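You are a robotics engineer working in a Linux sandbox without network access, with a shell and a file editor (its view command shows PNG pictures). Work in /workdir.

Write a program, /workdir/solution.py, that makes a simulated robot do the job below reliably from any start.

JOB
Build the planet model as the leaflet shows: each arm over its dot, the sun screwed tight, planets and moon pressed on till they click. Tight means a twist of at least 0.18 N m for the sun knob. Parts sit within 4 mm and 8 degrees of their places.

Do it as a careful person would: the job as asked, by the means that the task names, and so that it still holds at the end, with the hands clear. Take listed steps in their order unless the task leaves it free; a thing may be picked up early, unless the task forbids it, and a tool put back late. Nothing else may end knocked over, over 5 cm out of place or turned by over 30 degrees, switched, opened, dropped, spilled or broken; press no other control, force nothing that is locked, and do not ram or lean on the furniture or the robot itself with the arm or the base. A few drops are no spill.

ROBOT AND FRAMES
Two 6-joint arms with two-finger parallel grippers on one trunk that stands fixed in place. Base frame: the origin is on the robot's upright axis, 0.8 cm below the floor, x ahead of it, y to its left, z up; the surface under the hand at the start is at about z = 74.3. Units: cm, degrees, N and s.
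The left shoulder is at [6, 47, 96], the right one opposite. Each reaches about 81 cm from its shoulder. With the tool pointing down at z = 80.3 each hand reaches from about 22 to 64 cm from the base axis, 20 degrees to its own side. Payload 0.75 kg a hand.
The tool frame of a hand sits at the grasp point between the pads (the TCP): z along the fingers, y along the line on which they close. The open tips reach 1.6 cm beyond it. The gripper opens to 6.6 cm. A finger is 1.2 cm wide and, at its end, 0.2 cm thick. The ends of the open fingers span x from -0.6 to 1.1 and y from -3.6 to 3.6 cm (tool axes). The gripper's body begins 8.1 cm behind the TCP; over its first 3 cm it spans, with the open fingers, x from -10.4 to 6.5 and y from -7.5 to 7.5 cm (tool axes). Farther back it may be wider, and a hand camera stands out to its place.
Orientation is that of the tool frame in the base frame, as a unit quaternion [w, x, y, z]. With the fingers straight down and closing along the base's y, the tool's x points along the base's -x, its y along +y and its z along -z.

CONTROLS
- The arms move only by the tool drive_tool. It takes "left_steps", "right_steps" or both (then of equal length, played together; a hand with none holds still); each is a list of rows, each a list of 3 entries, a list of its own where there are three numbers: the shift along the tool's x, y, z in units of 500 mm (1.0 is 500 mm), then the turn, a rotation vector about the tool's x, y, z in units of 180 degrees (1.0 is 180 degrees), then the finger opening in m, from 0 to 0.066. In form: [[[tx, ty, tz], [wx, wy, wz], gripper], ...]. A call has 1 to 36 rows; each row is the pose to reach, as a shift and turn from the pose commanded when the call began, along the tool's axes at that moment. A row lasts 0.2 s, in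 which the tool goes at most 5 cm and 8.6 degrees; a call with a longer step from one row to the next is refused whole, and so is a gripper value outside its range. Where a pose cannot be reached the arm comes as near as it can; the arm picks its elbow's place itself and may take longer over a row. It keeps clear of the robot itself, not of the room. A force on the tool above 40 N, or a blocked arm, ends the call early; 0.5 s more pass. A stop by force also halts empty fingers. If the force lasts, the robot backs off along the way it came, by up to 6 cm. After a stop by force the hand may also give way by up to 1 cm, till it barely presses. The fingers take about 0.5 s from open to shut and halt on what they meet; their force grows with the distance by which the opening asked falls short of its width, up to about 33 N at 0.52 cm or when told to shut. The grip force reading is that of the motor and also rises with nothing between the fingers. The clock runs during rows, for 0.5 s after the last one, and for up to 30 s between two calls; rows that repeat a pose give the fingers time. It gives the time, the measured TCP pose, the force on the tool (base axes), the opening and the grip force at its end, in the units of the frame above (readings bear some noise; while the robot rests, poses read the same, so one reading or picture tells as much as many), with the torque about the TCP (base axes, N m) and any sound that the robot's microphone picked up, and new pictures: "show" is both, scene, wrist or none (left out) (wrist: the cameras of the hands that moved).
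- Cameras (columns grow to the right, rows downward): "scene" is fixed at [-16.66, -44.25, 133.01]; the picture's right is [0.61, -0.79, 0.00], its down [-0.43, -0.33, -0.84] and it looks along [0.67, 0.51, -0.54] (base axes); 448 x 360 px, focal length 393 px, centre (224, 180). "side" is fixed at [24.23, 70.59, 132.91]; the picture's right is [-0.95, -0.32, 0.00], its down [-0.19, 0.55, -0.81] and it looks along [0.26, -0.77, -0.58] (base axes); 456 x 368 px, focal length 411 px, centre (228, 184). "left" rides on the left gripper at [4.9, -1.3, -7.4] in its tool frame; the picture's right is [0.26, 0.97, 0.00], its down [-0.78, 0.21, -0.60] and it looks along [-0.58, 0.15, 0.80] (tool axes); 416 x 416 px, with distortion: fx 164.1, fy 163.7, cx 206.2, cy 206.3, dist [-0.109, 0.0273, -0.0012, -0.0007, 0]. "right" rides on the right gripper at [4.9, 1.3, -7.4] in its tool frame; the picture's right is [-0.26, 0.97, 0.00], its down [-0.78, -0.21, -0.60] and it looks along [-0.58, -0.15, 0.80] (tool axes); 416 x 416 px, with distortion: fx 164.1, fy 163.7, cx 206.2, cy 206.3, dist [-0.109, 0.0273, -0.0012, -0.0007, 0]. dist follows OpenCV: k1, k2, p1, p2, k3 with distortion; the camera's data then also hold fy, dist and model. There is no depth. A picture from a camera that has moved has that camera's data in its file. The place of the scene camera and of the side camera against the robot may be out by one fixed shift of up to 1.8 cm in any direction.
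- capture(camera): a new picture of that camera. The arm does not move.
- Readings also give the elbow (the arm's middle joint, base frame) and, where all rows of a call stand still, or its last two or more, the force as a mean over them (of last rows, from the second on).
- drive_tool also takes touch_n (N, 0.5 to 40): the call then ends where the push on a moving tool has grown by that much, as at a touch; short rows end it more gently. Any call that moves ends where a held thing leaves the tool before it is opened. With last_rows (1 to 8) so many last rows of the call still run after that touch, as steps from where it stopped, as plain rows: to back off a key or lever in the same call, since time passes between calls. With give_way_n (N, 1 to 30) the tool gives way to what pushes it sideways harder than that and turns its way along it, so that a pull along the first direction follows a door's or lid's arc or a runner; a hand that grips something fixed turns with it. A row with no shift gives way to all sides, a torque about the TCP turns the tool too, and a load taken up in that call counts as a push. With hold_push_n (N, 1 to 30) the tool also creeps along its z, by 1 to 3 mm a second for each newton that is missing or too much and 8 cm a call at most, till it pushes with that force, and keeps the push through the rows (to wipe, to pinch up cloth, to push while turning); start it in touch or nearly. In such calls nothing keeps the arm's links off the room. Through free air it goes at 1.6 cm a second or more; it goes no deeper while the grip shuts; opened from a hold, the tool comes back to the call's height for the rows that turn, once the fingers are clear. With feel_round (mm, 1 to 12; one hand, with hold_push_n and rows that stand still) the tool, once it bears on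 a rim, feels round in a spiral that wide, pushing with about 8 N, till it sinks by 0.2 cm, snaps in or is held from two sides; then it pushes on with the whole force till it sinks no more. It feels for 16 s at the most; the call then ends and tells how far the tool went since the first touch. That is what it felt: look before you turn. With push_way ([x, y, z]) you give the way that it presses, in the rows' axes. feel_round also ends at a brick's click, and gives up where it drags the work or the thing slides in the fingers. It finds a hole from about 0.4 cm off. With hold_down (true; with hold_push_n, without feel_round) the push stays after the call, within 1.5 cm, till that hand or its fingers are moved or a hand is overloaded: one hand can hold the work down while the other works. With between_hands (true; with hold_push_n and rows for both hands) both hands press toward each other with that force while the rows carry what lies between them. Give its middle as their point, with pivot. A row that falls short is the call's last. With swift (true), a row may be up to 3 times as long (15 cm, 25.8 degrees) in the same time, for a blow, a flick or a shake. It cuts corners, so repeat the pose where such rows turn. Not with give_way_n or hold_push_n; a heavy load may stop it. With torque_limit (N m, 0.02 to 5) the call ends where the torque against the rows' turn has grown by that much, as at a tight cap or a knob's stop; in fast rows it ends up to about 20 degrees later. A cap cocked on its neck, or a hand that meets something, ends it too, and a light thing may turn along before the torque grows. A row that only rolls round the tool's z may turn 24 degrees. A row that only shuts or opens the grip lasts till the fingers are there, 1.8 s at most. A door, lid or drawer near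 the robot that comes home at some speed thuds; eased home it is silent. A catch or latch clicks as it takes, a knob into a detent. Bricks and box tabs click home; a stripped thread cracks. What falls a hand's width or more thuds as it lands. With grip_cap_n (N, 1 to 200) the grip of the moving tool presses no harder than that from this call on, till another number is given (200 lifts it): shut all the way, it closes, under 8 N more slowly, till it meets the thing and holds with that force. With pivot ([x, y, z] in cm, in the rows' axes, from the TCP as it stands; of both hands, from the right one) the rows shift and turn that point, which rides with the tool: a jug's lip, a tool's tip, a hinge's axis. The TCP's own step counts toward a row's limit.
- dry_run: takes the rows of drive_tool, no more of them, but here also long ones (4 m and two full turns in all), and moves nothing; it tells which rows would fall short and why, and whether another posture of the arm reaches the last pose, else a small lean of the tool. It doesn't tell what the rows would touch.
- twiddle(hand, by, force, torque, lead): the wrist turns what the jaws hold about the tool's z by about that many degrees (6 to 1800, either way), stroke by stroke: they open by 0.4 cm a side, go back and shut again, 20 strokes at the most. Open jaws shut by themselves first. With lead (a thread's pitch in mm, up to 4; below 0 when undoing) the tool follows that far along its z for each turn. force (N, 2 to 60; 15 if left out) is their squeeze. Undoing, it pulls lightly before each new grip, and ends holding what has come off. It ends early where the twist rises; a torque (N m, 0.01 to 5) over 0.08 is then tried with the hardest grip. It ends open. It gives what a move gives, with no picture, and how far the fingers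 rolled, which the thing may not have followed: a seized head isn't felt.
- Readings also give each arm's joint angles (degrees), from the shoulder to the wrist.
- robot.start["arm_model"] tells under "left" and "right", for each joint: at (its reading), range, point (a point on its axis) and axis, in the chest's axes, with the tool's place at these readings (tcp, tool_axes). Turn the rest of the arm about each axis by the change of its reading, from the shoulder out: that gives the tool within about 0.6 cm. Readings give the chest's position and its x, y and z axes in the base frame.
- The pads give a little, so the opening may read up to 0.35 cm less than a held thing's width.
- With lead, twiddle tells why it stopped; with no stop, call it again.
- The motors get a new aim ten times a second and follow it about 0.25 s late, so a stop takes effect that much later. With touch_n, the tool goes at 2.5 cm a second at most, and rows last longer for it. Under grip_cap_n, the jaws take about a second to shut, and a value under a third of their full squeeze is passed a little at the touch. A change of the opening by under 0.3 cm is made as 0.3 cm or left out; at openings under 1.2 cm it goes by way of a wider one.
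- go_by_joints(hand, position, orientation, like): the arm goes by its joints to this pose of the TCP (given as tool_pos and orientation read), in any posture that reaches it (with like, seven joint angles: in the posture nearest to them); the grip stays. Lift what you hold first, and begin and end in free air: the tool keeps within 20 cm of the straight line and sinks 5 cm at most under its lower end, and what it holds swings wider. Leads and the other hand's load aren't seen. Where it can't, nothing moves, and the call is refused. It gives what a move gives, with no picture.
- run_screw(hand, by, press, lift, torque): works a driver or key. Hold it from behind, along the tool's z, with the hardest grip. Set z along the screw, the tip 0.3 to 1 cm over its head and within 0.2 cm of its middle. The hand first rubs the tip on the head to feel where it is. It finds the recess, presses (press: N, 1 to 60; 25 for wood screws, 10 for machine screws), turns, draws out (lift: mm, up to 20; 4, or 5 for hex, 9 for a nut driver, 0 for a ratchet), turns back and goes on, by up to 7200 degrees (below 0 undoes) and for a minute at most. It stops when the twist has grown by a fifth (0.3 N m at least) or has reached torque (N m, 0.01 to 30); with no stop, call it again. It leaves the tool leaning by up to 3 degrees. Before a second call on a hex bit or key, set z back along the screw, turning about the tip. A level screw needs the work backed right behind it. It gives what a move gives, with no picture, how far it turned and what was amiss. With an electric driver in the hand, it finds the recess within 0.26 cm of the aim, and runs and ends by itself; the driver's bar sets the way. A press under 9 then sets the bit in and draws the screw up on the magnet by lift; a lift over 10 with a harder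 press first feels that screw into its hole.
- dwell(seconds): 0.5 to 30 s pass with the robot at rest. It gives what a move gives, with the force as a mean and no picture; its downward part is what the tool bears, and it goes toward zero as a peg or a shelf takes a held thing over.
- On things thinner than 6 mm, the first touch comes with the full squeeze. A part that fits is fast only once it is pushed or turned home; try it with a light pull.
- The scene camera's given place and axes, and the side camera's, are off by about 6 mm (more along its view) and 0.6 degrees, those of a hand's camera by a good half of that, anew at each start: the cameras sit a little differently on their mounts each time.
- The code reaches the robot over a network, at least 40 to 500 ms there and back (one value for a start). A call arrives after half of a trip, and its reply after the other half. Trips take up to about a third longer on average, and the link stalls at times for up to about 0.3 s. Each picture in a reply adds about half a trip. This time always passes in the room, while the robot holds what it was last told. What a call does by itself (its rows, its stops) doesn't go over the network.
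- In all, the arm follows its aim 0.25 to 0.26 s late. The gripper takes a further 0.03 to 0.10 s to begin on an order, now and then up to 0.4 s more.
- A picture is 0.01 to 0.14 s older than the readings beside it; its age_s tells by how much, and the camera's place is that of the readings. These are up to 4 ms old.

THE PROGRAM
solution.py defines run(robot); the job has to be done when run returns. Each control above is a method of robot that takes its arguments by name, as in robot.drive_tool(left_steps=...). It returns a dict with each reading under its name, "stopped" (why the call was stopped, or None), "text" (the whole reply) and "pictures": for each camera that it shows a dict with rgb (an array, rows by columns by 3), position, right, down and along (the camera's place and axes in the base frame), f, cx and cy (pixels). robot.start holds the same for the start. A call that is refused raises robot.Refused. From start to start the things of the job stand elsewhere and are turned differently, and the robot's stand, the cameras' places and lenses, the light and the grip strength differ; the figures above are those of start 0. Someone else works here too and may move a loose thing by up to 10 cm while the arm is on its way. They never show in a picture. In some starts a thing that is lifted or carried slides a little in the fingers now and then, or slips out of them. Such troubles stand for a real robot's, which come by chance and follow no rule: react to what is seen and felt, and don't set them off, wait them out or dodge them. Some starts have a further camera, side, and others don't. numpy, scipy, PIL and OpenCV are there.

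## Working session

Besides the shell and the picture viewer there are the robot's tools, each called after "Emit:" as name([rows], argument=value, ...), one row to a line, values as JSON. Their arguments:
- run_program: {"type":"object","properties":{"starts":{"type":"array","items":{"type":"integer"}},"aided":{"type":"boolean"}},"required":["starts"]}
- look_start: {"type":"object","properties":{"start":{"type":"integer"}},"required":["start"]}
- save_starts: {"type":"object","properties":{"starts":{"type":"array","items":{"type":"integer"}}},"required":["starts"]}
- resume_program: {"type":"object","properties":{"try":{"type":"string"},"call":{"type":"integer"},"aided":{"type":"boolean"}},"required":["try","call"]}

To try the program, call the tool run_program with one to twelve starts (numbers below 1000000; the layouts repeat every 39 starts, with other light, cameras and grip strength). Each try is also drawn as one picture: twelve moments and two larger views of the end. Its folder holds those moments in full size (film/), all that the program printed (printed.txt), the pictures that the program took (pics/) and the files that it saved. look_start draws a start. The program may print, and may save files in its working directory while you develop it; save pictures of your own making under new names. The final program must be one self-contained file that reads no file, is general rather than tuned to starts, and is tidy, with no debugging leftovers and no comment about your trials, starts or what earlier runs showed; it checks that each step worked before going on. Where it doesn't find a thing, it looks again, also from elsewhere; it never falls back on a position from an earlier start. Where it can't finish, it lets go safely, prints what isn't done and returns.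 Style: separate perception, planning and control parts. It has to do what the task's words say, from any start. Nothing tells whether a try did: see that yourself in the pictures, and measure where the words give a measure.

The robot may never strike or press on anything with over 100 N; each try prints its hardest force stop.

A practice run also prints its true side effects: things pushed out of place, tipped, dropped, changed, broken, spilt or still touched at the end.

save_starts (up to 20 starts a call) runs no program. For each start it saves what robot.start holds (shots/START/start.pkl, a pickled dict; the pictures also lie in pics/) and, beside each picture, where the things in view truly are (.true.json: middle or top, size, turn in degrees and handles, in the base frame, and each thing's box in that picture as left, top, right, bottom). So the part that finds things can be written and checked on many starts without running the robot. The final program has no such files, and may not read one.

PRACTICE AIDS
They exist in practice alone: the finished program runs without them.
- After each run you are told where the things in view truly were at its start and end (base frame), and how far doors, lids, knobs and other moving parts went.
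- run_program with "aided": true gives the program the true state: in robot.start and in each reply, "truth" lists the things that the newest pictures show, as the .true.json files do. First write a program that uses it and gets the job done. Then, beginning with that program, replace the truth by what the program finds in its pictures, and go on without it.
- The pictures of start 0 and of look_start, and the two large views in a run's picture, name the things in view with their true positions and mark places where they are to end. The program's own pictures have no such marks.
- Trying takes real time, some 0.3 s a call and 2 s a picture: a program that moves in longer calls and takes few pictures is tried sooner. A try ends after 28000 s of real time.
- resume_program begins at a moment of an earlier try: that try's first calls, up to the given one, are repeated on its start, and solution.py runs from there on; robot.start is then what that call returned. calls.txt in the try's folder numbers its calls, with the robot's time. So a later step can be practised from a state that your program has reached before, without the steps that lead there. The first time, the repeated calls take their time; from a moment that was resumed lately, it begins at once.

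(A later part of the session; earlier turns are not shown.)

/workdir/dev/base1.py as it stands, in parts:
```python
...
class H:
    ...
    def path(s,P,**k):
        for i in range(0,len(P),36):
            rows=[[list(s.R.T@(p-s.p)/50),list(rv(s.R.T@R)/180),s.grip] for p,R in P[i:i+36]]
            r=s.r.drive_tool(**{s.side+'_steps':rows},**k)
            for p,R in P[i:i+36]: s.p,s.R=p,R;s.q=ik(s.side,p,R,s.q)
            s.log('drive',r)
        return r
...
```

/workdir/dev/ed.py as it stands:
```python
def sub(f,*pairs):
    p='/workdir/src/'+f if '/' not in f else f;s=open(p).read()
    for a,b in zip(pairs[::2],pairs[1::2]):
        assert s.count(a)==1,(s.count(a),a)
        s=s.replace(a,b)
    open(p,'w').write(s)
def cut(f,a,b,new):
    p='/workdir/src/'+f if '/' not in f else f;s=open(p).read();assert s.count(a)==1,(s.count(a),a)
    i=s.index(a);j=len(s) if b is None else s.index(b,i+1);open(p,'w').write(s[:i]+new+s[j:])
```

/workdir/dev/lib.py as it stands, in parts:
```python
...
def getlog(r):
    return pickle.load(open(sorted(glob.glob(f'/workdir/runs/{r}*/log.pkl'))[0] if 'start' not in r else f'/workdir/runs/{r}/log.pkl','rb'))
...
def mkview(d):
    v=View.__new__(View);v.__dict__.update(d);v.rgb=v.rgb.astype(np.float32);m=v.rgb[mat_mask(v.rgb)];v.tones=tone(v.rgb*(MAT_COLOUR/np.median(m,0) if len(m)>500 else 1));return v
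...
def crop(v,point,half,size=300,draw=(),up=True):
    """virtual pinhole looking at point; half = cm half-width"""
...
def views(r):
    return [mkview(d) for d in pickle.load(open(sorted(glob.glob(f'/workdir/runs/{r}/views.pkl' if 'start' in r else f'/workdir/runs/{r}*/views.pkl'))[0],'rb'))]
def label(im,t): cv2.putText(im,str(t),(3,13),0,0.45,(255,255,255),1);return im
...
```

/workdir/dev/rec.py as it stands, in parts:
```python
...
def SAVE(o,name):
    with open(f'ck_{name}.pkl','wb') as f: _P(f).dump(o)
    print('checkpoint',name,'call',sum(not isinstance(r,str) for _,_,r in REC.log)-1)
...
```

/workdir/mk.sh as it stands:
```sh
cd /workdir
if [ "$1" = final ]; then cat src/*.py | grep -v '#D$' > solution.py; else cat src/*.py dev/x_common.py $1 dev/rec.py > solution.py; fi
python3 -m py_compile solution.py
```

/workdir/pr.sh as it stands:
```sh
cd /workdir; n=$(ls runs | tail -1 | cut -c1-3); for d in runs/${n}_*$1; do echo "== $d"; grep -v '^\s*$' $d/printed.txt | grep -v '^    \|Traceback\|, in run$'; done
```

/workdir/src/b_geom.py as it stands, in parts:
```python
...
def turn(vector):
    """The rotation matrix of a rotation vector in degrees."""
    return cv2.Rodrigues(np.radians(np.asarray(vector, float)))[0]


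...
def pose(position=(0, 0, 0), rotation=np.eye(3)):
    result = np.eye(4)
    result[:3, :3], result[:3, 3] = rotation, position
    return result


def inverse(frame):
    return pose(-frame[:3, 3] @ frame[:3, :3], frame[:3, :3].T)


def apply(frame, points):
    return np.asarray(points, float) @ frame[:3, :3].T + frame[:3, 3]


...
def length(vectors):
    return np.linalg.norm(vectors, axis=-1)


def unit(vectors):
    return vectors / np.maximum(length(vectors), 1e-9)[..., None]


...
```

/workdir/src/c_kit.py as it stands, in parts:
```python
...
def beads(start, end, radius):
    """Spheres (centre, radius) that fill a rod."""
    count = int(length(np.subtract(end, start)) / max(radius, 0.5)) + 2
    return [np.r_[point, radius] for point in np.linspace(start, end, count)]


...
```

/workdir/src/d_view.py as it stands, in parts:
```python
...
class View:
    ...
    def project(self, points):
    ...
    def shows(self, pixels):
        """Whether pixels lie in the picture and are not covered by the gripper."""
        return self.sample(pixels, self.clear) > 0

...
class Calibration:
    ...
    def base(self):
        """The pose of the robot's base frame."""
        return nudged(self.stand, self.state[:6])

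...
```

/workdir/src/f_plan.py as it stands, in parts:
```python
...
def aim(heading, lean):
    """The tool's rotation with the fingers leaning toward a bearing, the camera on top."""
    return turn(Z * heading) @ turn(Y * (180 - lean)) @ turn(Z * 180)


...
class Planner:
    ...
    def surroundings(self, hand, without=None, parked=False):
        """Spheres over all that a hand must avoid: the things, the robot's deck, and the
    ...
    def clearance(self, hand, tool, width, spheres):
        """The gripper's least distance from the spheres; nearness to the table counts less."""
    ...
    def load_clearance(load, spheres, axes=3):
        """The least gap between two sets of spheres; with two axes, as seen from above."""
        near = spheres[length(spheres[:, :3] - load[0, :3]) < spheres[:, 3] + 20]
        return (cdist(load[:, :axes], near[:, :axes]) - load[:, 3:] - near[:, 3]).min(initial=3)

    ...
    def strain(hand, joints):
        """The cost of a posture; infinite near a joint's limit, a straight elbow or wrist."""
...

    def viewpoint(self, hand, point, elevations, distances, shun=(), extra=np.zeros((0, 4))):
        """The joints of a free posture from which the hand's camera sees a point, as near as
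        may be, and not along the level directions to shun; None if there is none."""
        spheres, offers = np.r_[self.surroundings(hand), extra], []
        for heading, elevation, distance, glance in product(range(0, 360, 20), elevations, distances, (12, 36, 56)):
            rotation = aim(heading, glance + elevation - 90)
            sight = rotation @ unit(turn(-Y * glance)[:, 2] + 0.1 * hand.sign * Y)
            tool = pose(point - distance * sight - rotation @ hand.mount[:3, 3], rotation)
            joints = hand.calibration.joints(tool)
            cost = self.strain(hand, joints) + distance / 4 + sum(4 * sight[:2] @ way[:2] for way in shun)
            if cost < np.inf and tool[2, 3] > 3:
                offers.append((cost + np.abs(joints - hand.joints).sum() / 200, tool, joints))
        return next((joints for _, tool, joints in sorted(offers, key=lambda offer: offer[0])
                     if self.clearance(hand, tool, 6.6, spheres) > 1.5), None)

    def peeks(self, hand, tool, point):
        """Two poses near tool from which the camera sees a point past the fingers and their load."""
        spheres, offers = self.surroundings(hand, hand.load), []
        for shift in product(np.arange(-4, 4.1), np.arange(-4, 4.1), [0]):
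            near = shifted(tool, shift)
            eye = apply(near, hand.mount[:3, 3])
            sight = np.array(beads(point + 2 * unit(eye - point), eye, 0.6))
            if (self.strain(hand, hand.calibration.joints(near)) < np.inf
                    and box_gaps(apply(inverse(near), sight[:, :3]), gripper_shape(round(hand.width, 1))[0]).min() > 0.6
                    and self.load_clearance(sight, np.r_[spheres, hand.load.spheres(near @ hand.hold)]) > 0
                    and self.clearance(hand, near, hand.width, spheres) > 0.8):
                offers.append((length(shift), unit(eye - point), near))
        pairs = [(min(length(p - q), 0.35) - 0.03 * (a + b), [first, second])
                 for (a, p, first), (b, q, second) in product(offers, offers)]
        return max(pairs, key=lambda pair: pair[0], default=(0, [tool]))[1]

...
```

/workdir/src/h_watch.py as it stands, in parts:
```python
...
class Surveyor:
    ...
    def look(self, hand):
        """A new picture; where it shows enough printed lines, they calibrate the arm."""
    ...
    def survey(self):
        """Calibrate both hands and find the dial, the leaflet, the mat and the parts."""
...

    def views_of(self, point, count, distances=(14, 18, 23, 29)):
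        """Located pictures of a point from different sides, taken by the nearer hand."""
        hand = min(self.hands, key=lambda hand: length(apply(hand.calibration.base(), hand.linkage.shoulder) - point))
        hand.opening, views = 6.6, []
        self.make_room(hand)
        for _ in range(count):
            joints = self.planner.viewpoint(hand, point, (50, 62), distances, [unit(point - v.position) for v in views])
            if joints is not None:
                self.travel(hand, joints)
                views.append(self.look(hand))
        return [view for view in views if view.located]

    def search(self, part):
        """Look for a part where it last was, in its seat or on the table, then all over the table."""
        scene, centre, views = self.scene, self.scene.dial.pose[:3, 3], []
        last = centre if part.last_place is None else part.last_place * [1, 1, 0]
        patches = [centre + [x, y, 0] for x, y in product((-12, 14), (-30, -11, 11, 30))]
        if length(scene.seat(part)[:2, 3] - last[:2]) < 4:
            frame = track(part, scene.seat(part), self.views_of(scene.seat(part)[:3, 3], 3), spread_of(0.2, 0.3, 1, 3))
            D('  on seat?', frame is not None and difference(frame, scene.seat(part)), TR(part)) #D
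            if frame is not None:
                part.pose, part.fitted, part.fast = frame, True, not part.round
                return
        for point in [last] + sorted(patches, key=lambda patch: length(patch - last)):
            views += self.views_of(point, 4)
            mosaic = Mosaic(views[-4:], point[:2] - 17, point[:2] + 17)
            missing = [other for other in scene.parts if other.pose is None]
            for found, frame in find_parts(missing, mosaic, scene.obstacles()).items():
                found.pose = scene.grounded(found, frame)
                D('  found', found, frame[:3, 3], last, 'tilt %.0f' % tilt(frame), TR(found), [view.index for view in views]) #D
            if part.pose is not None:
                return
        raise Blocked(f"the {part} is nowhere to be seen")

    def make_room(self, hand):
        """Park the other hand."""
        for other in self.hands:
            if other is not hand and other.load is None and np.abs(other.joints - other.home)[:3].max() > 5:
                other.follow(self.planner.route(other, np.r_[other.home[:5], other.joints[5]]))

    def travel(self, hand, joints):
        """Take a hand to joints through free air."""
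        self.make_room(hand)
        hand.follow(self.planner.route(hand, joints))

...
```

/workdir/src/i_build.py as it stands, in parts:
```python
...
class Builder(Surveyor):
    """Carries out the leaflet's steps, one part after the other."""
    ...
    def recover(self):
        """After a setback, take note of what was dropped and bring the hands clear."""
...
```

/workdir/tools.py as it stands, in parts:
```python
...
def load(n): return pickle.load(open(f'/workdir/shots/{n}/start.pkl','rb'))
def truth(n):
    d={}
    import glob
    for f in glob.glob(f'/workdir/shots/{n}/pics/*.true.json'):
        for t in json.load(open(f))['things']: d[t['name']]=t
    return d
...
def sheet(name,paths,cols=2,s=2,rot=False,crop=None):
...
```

Emit:
resume_program(try="024_start10", call=528, aided=true)

```text
start 10: the program ran to its end; ended at 1351 s after 292 calls; force stops 0; side effects: none; picture: runs/026_start10/film.png
truly, at the start (base frame, cm): star dial middle [51.4, 5.3, 80.3], turned 2.0 degrees; saturn arm middle [36.3, 28.8, 78.9], turned -96.0 degrees; jupiter arm middle [31.0, -18.6, 78.3], turned -96.0 degrees; mars arm middle [42.4, 29.2, 77.7], turned -96.0 degrees; earth arm middle [39.3, -25.8, 76.7], turned 170.0 degrees; venus arm middle [48.3, 28.7, 76.4], turned -96.0 degrees; mercury arm middle [51.2, -14.2, 75.7], turned 145.0 degrees; spacer collar middle [53.6, 24.5, 74.6], turned -120.0 degrees; saturn ball middle [56.1, 31.7, 75.4], turned -20.0 degrees; jupiter ball middle [55.2, -22.3, 75.7], turned 176.0 degrees; mars ball middle [45.6, 38.1, 75.0], turned -176.0 degrees; earth ball middle [35.6, -15.3, 75.2], turned 55.0 degrees; moon ball middle [59.6, -30.0, 74.8], turned -112.0 degrees; venus ball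 middle [40.7, 37.8, 75.1], turned -110.0 degrees; mercury ball middle [44.9, -13.3, 74.9], turned 32.0 degrees; sun knob middle [29.9, 1.3, 76.1], turned 89.0 degrees
truly, at the end (base frame, cm): star dial middle [51.3, 5.0, 80.3], turned 2.0 degrees; saturn arm middle [45.9, 4.8, 81.6], turned -178.0 degrees; jupiter arm middle [55.8, 5.1, 82.2], turned 2.0 degrees; mars arm middle [49.2, 8.2, 82.8], turned 123.0 degrees; earth arm middle [53.6, 1.2, 83.5], turned -58.0 degrees; venus arm middle [52.3, 6.9, 84.1], turned 62.0 degrees; mercury arm middle [50.6, 3.7, 84.8], turned -118.0 degrees; spacer collar middle [51.3, 5.0, 84.9], turned -124.0 degrees; saturn ball middle [56.2, 31.7, 75.4], turned -20.0 degrees; jupiter ball middle [55.2, -22.3, 75.7], turned 176.0 degrees; mars ball middle [46.7, 12.0, 87.0], turned 178.0 degrees; earth ball middle [69.7, 11.5, 74.3], turned 157.0 degrees; moon ball middle [56.5, -3.3, 86.7], turned -118.0 degrees; venus ball middle [53.7, 9.6, 87.1], turned -101.0 degrees; mercury ball middle [49.5, 1.6, 86.8], turned 76.0 degrees; sun knob middle [51.3, 5.0, 87.7], turned 15.0 degrees
```

```bash
cd /workdir && sh pr.sh | grep -v '^  fit\|^  at\|^  closed' | cut -c1-170
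```

```text
== runs/026_start10
checkpoint venusball call 0
venus ball left lean 30 yb -90 cost 1.9 True 916.8
  hold 3 True [ 0.04 -0.01  0.   -0.    0.   -0.  ] 1.8 ([41.3, 37.8, 81.4], -111.0, 1, [80.3, 82.6])
  pin [ 0.06 -0.04  0.04  0.47 -0.18  0.  ] merit 0.57 [4, 5]
  hold 6 True [-0.03  0.01  0.    0.   -0.    0.  ] 1.8 ([53.7, 9.6, 88.2], -102.0, 0, [87.0, 89.3])
  hover [ 0.02 -0.04  1.07 -0.23 -0.28 -0.22]
  dip [ 0.1  -0.03  0.63 -0.02 -0.07 -0.25] [-3.6  3.2  4.4]
  in [ 0.18 -0.08  0.63 -0.5  -0.52  0.2 ] [ 1.2  0.2 11.5]
  hold 7 True [-0.01  0.    0.    0.   -0.    0.  ] 1.8 ([53.8, 9.5, 88.4], -102.0, 1, [87.2, 89.6])
  hover [ 0.   -0.04  0.93 -0.19 -0.25 -0.01]
  dip [-0.01 -0.01  0.17  0.01  0.22  0.05] [-12.    7.7   3.3]
  in [ 0.03 -0.    0.15  0.14  0.17  0.02] [-2.4  1.9  8.5]
  push 3 [ 0.14 -0.02  0.16 -0.22 -0.48  0.09] [ 7.2 -4.6 12. ] 0.42
  push 6 [ 0.03  0.05  0.16 -0.05 -0.42 -0.05] [ 3.7 -2.3 13.3] 0.4
  push 9 [ 0.01  0.1   0.13 -0.08 -0.48 -0.11] [ 6.  -4.4 17.1] 0.4
  !! snap None
  push 12 [-0.02  0.1   0.04 -0.13 -0.11  0.31] [ 1.6  0.  17.2] 0.4
  end ([53.7, 9.6, 87.1], -101.0, 0, [85.9, 88.2]) ([51.2, 5.0, 80.3], 2.0, 0, [74.0, 86.6])
checkpoint mercuryball call 54
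mercury ball right lean 35 yb -90 cost 2.7 True 916.8
  hold 13 True [ 0.05 -0.01  0.   -0.    0.    0.  ] 1.4 ([45.0, -13.4, 80.7], 31.0, 1, [79.7, 81.6])
  pin [-0.05  0.02 -0.03  0.47 -0.18 -0.  ] merit 0.60 [14, 15]
  hold 16 True [-0.02 -0.03  0.01  0.   -0.    0.  ] 1.4 ([49.5, 1.7, 88.0], 85.0, 1, [87.0, 88.9])
  hover [ 0.01  0.03  1.16  0.1   0.06 -0.09]
  dip [-0.05 -0.02  0.23 -0.67  0.37 -0.08] [ -7.6 -11.2   1.9]
  in [ 0.04  0.04  0.11 -0.14 -0.03 -0.12] [4.5 6.  9.7]
  push 3 [-0.01 -0.04  0.16 -0.11 -0.44 -0.14] [-5.   4.5  9.5] 0.47
  push 6 [-0.13  0.05  0.14 -0.01  0.01  0.21] [-5.9  6.4 10.3] 0.5
  push 9 [-0.13  0.02  0.09 -0.03  0.02  0.03] [-1.2 -0.7 16.9] 0.5
  push 12 [-0.22  0.04 -0.01  0.17  0.56  0.18] [-7.9  8.5 18.1] 0.53
  !! snap None
  push 15 [-0.24  0.04 -0.03  0.21  0.61  0.17] [-4.1  4.1 22. ] 0.53
  end ([49.5, 1.6, 86.8], 75.0, 0, [85.9, 87.8]) ([51.3, 5.0, 80.3], 2.0, 0, [74.0, 86.6])
checkpoint marsball call 108
mars ball left lean 30 yb -90 cost 1.7 True 1060.5
  hold 22 True [ 0.01 -0.02 -0.    0.   -0.    0.  ] 1.6 ([45.8, 38.2, 81.1], -175.0, 0, [80.0, 82.1])
  pin [-0.14 -0.1   0.   -0.    0.    1.36] merit 0.59 [23, 24]
  hold 25 True [-0.01  0.01 -0.    0.   -0.    0.  ] 1.6 ([46.6, 12.1, 87.9], 178.0, 0, [86.9, 89.0])
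  hover [ 0.13  0.    1.1   0.04 -0.4   0.07]
  dip [0.07 0.05 0.42 0.31 0.2  0.01] [-3.   1.   2.5]
  in [ 0.05  0.02  0.17 -0.01  0.07  0.06] [ 3.6 -2.   6.4]
  push 3 [ 0.02 -0.06  0.14 -0.13 -0.02  0.21] [ 4.7 -4.1  9.4] 0.57
  push 6 [ 0.02 -0.06  0.11 -0.18 -0.1   0.32] [ 3.  -2.3 11.8] 0.6
  push 9 [ 0.08 -0.07  0.04 -0.35 -0.19  0.38] [ 5.7 -5.5 17.5] 0.6
  push 12 [ 0.07 -0.09 -0.01 -0.39 -0.25  0.46] [ 1.5  0.4 17.4] 0.62
  !! snap None
  push 15 [ 0.02 -0.   -0.03 -0.16 -0.1   0.15] [-4.6  2.9 19.7] 0.62
  end ([46.7, 12.1, 87.0], 178.0, 0, [85.9, 88.0]) ([51.3, 5.0, 80.3], 2.0, 0, [74.0, 86.6])
checkpoint moonball call 161
moon ball right lean 35 yb -90 cost 3.5 True 1035.5
  hold 31 True [ 0.02  0.08  0.    0.   -0.    0.  ] 1.23 ([59.9, -30.2, 81.0], -113.0, 1, [80.1, 81.8])
  pin [-0.07 -0.04  0.01 -0.    0.   -0.58] merit 0.65 [32, 33]
  hold 34 True [ 0.01 -0.01 -0.   -0.    0.    0.  ] 1.23 ([56.4, -3.1, 87.5], -118.0, 1, [86.7, 88.3])
  hover [ 0.06 -0.01  0.9   0.09  0.01 -0.34]
  dip [-0.01 -0.04  0.42 -0.07  0.44 -0.28] [-8.4 -5.6  3.3]
  !! snap None
  in [ 0.03 -0.01  0.22 -0.01 -0.23  0.21] [ 7.8  6.3 10.2]
checkpoint earthball call 189
earth ball left lean 35 yb -90 cost 2.8 True 1131.0
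Setback: the earth ball is not where it was
checkpoint earthball0 call 194
  found earth ball [-16.86 -21.7    0.97] [-11.02 -16.28   0.  ] tilt 0 ([29.2, -20.0, 75.2], -168.0, 180, [74.0, 76.4]) [36, 37, 38, 39, 40, 41, 42, 43]
earth ball left lean -45 yb -90 cost 7.1 True 1193.6
  hold 47 True [-0.09  0.2  -0.08 -0.   -0.   -0.  ] 1.9 ([29.2, -20.2, 81.5], -167.0, 179, [80.3, 82.7])
  pin [-0.14  0.01  0.03 -0.39 -0.32 -0.84] merit 0.81 [48, 49]
  hold 50 True False 1.9 ([55.3, -1.2, 88.4], -143.0, 180, [87.2, 89.6])
  hover [ 0.04 -0.    1.07  0.07 -0.27  0.07]
  dip [-0.09 -0.05  0.28  0.22  0.42  0.12] [-10.9   8.9   3.3]
  in [-0.01 -0.11  0.19 -0.19 -0.05  0.06] [-0.8 -0.8  6.5]
Setback: the earth ball is not where it was
checkpoint earthball3 call 251
  on seat? False ([69.7, 11.5, 74.3], 157.0, 117, [72.5, 76.1])
  found earth ball [20.45 13.78 -0.15] [6.49 0.36 0.  ] tilt 0 ([69.7, 11.5, 74.3], 157.0, 117, [72.5, 76.1]) [55, 56, 57, 58, 59, 60, 61, 62, 63, 64, 65, 66, 67, 68, 69,
  File "solution.py", line 1860, in resume
  File "solution.py", line 1811, in fit
  File "solution.py", line 1800, in advance
  File "solution.py", line 1182, in next_move
<run_path>.Blocked: no hand can get at the earth ball
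CRASH
real 559 cpu 22 views 71
```

```bash
cd /workdir/dev && cat > z2.py <<'EOF'
from lib import *
print(truth(10)['earth ball'])
for r in ('024_start10','026_start10'):
    last=None
    for i,(n,k,rep) in enumerate(getlog(r)):
        T=rep.get('truth') if isinstance(rep,dict) else None
        if not T: continue
        T=T.get('things',T) if isinstance(T,dict) else T
        for t in T:
            if t['name']=='earth ball':
                s=(t['centre'],t['yaw'],t['tilt'])
                if s!=last: print(r,i,n,rep.get('clock'),s)
                last=s
V=views('026_start10')
ims=[]
for i in (36,40,41,42,43,44,46,47,50):
    v=V[i];p=np.array([-16.86,-21.7,1]) if i<47 else (v.pose@inverse(v.mount)@v.hold)[:3,3]
    ims.append(label(crop(v,p,2.5,200),i))
ims.append(cv2.resize(V[35].rgb.astype(np.uint8),(200,200)))
sheet('a',ims,5,1)
print([(n,t['name'],t['tilt']) for n in range(39) for t in truth(n).values() if t['tilt']>8])
EOF
python3 z2.py
```

```text
{'name': 'earth ball', 'centre': [35.6, -15.3, 75.2], 'size': [2.0, 2.0, 2.4], 'yaw': 55.0, 'tilt': 0, 'foot_top_z': [74.0, 76.4], 'box': [46, 94, 65, 109]}
024_start10 0 start 0.0 ([35.6, -15.3, 75.2], 55.0, 0)
024_start10 711 drive_tool 1165.0 ([29.1, -20.1, 75.2], -164.0, 144)
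024_start10 712 capture None ([29.1, -20.1, 75.2], -164.0, 146)
026_start10 0 start 916.8 ([35.6, -15.3, 75.2], 55.0, 0)
026_start10 191 drive_tool 1179.1 ([35.3, -15.5, 75.2], 55.0, 0)
026_start10 192 drive_tool 1180.0 ([29.2, -20.0, 75.2], -168.0, 180)
026_start10 234 drive_tool 1257.9 ([29.1, -20.1, 75.2], -167.0, 180)
026_start10 235 drive_tool 1260.1 ([29.2, -20.2, 81.4], -167.0, 179)
026_start10 236 capture None ([29.2, -20.2, 81.5], -167.0, 179)
026_start10 237 drive_tool 1263.5 ([53.4, -4.7, 91.7], -143.0, 180)
026_start10 238 capture None ([53.4, -4.8, 91.7], -143.0, 180)
026_start10 239 drive_tool 1265.3 ([55.8, -1.1, 91.2], -142.0, 179)
026_start10 241 drive_tool 1266.8 ([55.4, -1.3, 91.7], -143.0, 180)
026_start10 242 drive_tool 1268.3 ([55.3, -1.2, 88.4], -143.0, 180)
026_start10 244 drive_tool 1269.8 ([55.3, -1.3, 88.4], -143.0, 180)
026_start10 245 drive_tool 1270.7 ([55.2, -1.3, 87.6], -143.0, 179)
026_start10 246 drive_tool 1271.7 ([55.2, -1.4, 87.5], -142.0, 176)
026_start10 247 drive_tool 1272.9 ([55.3, -1.5, 87.6], -142.0, 176)
026_start10 248 drive_tool 1274.2 ([68.6, 7.1, 74.3], -47.0, 111)
026_start10 249 drive_tool 1276.0 ([69.7, 11.5, 74.3], 157.0, 117)
[(6, 'jupiter ball', 56), (14, 'earth ball', 67), (15, 'mercury arm', 29), (16, 'spacer collar', 31), (18, 'moon ball', 80), (26, 'spacer collar', 26), (30, 'mercury ball', 74), (35, 'jupiter ball', 81), (36, 'moon ball', 79)]
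```

View /workdir/tmp/a.png

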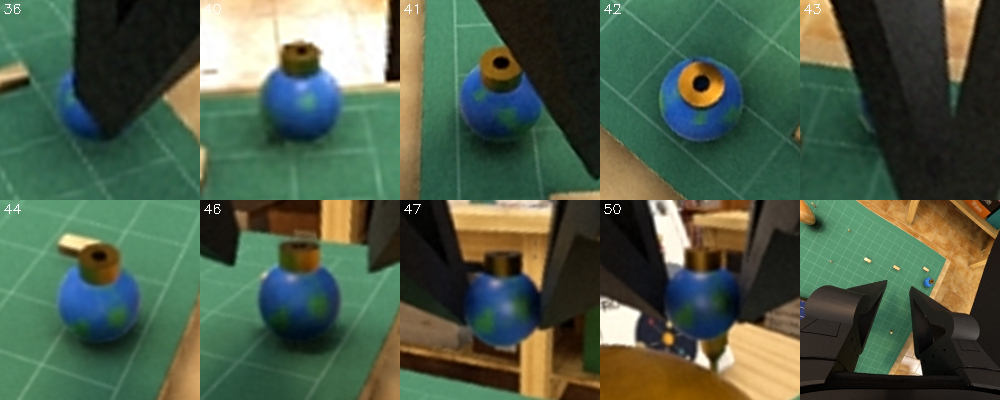

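```bash
cd /workdir/dev && cat > z3.py <<'EOF'
from lib import *
# events: things that move while no hand is near
for r in sorted(glob.glob(f'/workdir/runs/{sys.argv[1]}*')):
    r=r.split('/')[-1];last={};out=[]
    for i,(n,k,rep) in enumerate(getlog(r)):
        T=rep.get('truth') if isinstance(rep,dict) else None
        if not T: continue
        if 'left_width' in rep: W=[(np.array(rep[s+'_tool_pos']),rep[s+'_width']) for s in('left','right')]
        T=T.get('things',T) if isinstance(T,dict) else T
        for t in T:
            c=np.array(t['centre']);near=min(length(p-c) for p,w in W)<(9 if 'arm' in t['name'] else 4);l=last.get(t['name'])
            if l and not near and (length(c-l[0])>1 or abs(t['tilt']-l[1])>10): out.append(f"{t['name']}@{i} {length(c-l[0]):.0f}cm dz{(c-l[0])[2]:.0f} t{t['tilt']}")
            last[t['name']]=(c,t['tilt'],near)
    print(r,i,out)
EOF
python3 z3.py 024; python3 z3.py 01 2>/dev/null | grep -v '\[\]$'
```

```text
024_start1 349 []
024_start10 741 ['earth ball@711 8cm dz0 t144']
024_start2 349 []
024_start3 654 []
024_start4 687 ['venus arm@197 8cm dz0 t0']
024_start5 657 []
024_start8 498 ['mars ball@301 7cm dz0 t0']
024_start9 544 ['mercury arm@211 7cm dz0 t0']
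013_start3 277 ['mercury arm@272 5cm dz0 t0']
```

```bash
cd /workdir/dev && cat > z4.py <<'EOF'
from lib import *
ims=[]
for r in sorted(glob.glob('/workdir/runs/0*/views.pkl')):
    Vd=pickle.load(open(r,'rb'));got=set()
    for i,d in enumerate(Vd):
        if 'poses' not in d or not d['located']: continue
        for nm in ('sun knob','saturn ball','jupiter ball','moon ball','mercury ball','mars ball','venus ball'):
            f=d['poses'].get(nm)
            if f is None or d['load']==nm: continue
            w=d['pose'][:3,3]-f[:3,3];el=np.degrees(np.arcsin(unit(w)[2]))
            if length(w)<17 and el<28:
                v=mkview(d);px=v.project(f[:3,3]+np.array([[0,0,0],[0,0,-2]]))
                if v.shows(px).all(): ims.append((nm,length(w)+abs(el)/4,label(crop(v,f[:3,3],2.5,200),f'{nm[:4]} {r[14:17]} {i} el{el:.0f} d{length(w):.0f}')))
out=[]
for nm in sorted({i[0] for i in ims}): out+=[i[2] for i in sorted([i for i in ims if i[0]==nm],key=lambda i:i[1])[:4 if 'sun' in nm else 2]]
sheet('a',out,5,1)
EOF
python3 z4.py
```

```text
(no output)
```

View /workdir/tmp/a.png

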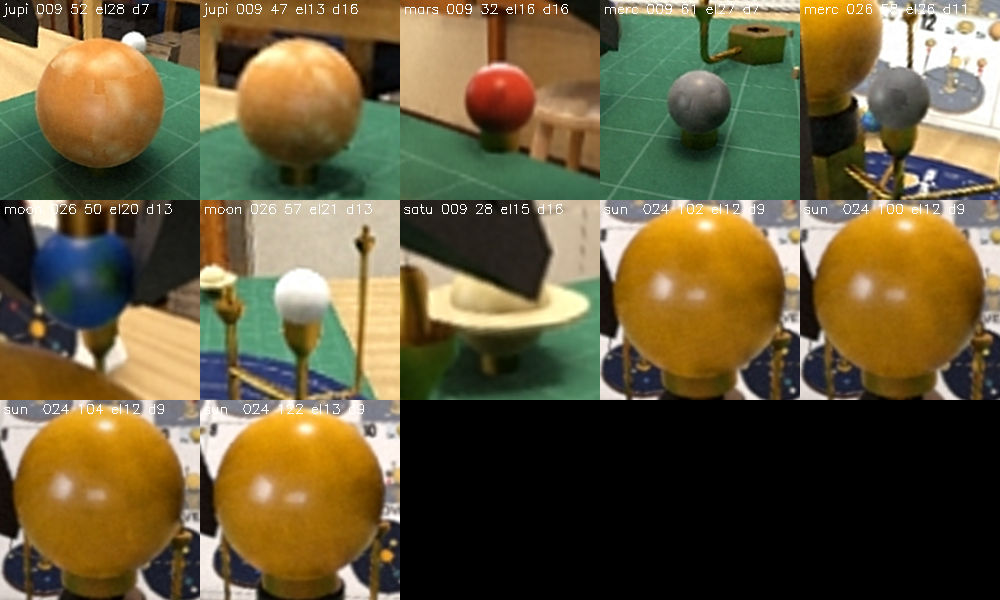

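```bash
cd /workdir && cat > /tmp/e5.py <<'EOF'
import sys; sys.path.insert(0,'/workdir/dev')
from ed import *
cut('f_plan.py','    def viewpoint(','    def peeks','''    def viewpoint(self, hand, point, elevations, distances, shun=()):
        """The joints of a free posture from which the hand's camera sees a point, as near as
        may be, and not along the level directions to shun; None if there is none."""
        spheres, offers = self.surroundings(hand), []
        screens = spheres[length(spheres[:, :3] - point) > 2.5]
        for heading, elevation, distance, glance in product(range(0, 360, 20), elevations, distances, (-8, 12, 36, 56)):
            rotation = aim(heading, glance + elevation - 90)
            sight = rotation @ unit(turn(-Y * glance)[:, 2] + 0.1 * hand.sign * Y)
            tool = pose(point - distance * sight - rotation @ hand.mount[:3, 3], rotation)
            joints = hand.calibration.joints(tool)
            cost = self.strain(hand, joints) + distance / 4 + sum(5 * max(sight @ way, 0) ** 2 for way in shun)
            if cost < np.inf and tool[2, 3] > 3:
                offers.append((cost + np.abs(joints - hand.joints).sum() / 200, tool, joints, sight))
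        for _, tool, joints, sight in sorted(offers, key=lambda offer: offer[0]):
            if (self.clearance(hand, tool, 6.6, spheres) > 1.5
                    and self.load_clearance(np.array(beads(point - 2 * sight, point - 14 * sight, 0.5)), screens) > 0):
                return joints
        return None

''')
sub('f_plan.py','and not along the level directions to shun','and not along the directions to shun')
cut('h_watch.py','    def views_of(','    def search','''    def views_of(self, point, elevations, nearest):
        """Located pictures of a point from different sides, taken by the nearer hand."""
        hand = min(self.hands, key=lambda hand: length(apply(hand.calibration.base(), hand.linkage.shoulder) - point))
        hand.opening, views = 6.6, []
        self.make_room(hand)
        for elevation in elevations:
            joints = self.planner.viewpoint(hand, point, (elevation, elevation - 12), nearest * 1.2 ** np.arange(5),
                                            [unit(point - view.position) for view in views])
            if joints is not None:
                self.travel(hand, joints)
                views.append(self.look(hand))
        return [view for view in views if view.located]

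''')
sub('h_watch.py','[:3, 3], 3), spread_of','[:3, 3], [60] * 3, 14), spread_of','self.views_of(point, 4)','self.views_of(point, [72] * 4, 17)')
EOF
python3 /tmp/e5.py; cat > dev/x_g.py <<'EOF'

def run(robot):
    S=Builder(robot);S.survey();sc=S.scene;SAVE(S,'survey')
    T=dict(REC.truth)
    ok=[p for p in sc.parts if p.round and p.pose is not None and T[str(p)]['tilt']<5]
    A=np.array([T[str(p)]['centre'][:2] for p in ok]);B=np.array([p.pose[:2,3] for p in ok])
    M=cv2.estimateAffinePartial2D(A,B,ransacReprojThreshold=.5)[0];z0=T['star dial']['foot_top_z'][0]
    for p in sc.parts:
        t=T[str(p)];c=np.r_[M@np.r_[t['centre'][:2],1],t['centre'][2]-z0]
        if p.kind!='arm' and (p.pose is None or length(c-p.pose[:3,3])>1): print('MISS',p,c,p.pose is not None and p.pose[:3,3]);p.pose=pose(c)
    for p in sc.parts:
        if p.kind=='arm' and T[str(p)]['tilt']<5: continue
        try: V=S.views_of(p.pose[:3,3],[88,55,55,55],11.5)
        except Setback as e: print(e);S.recover();continue
        print(p,p.pose[:3,3],T[str(p)]['tilt'],[v.index for v in V])
EOF
sh mk.sh dev/x_g.py
```

```text
(no output)
```

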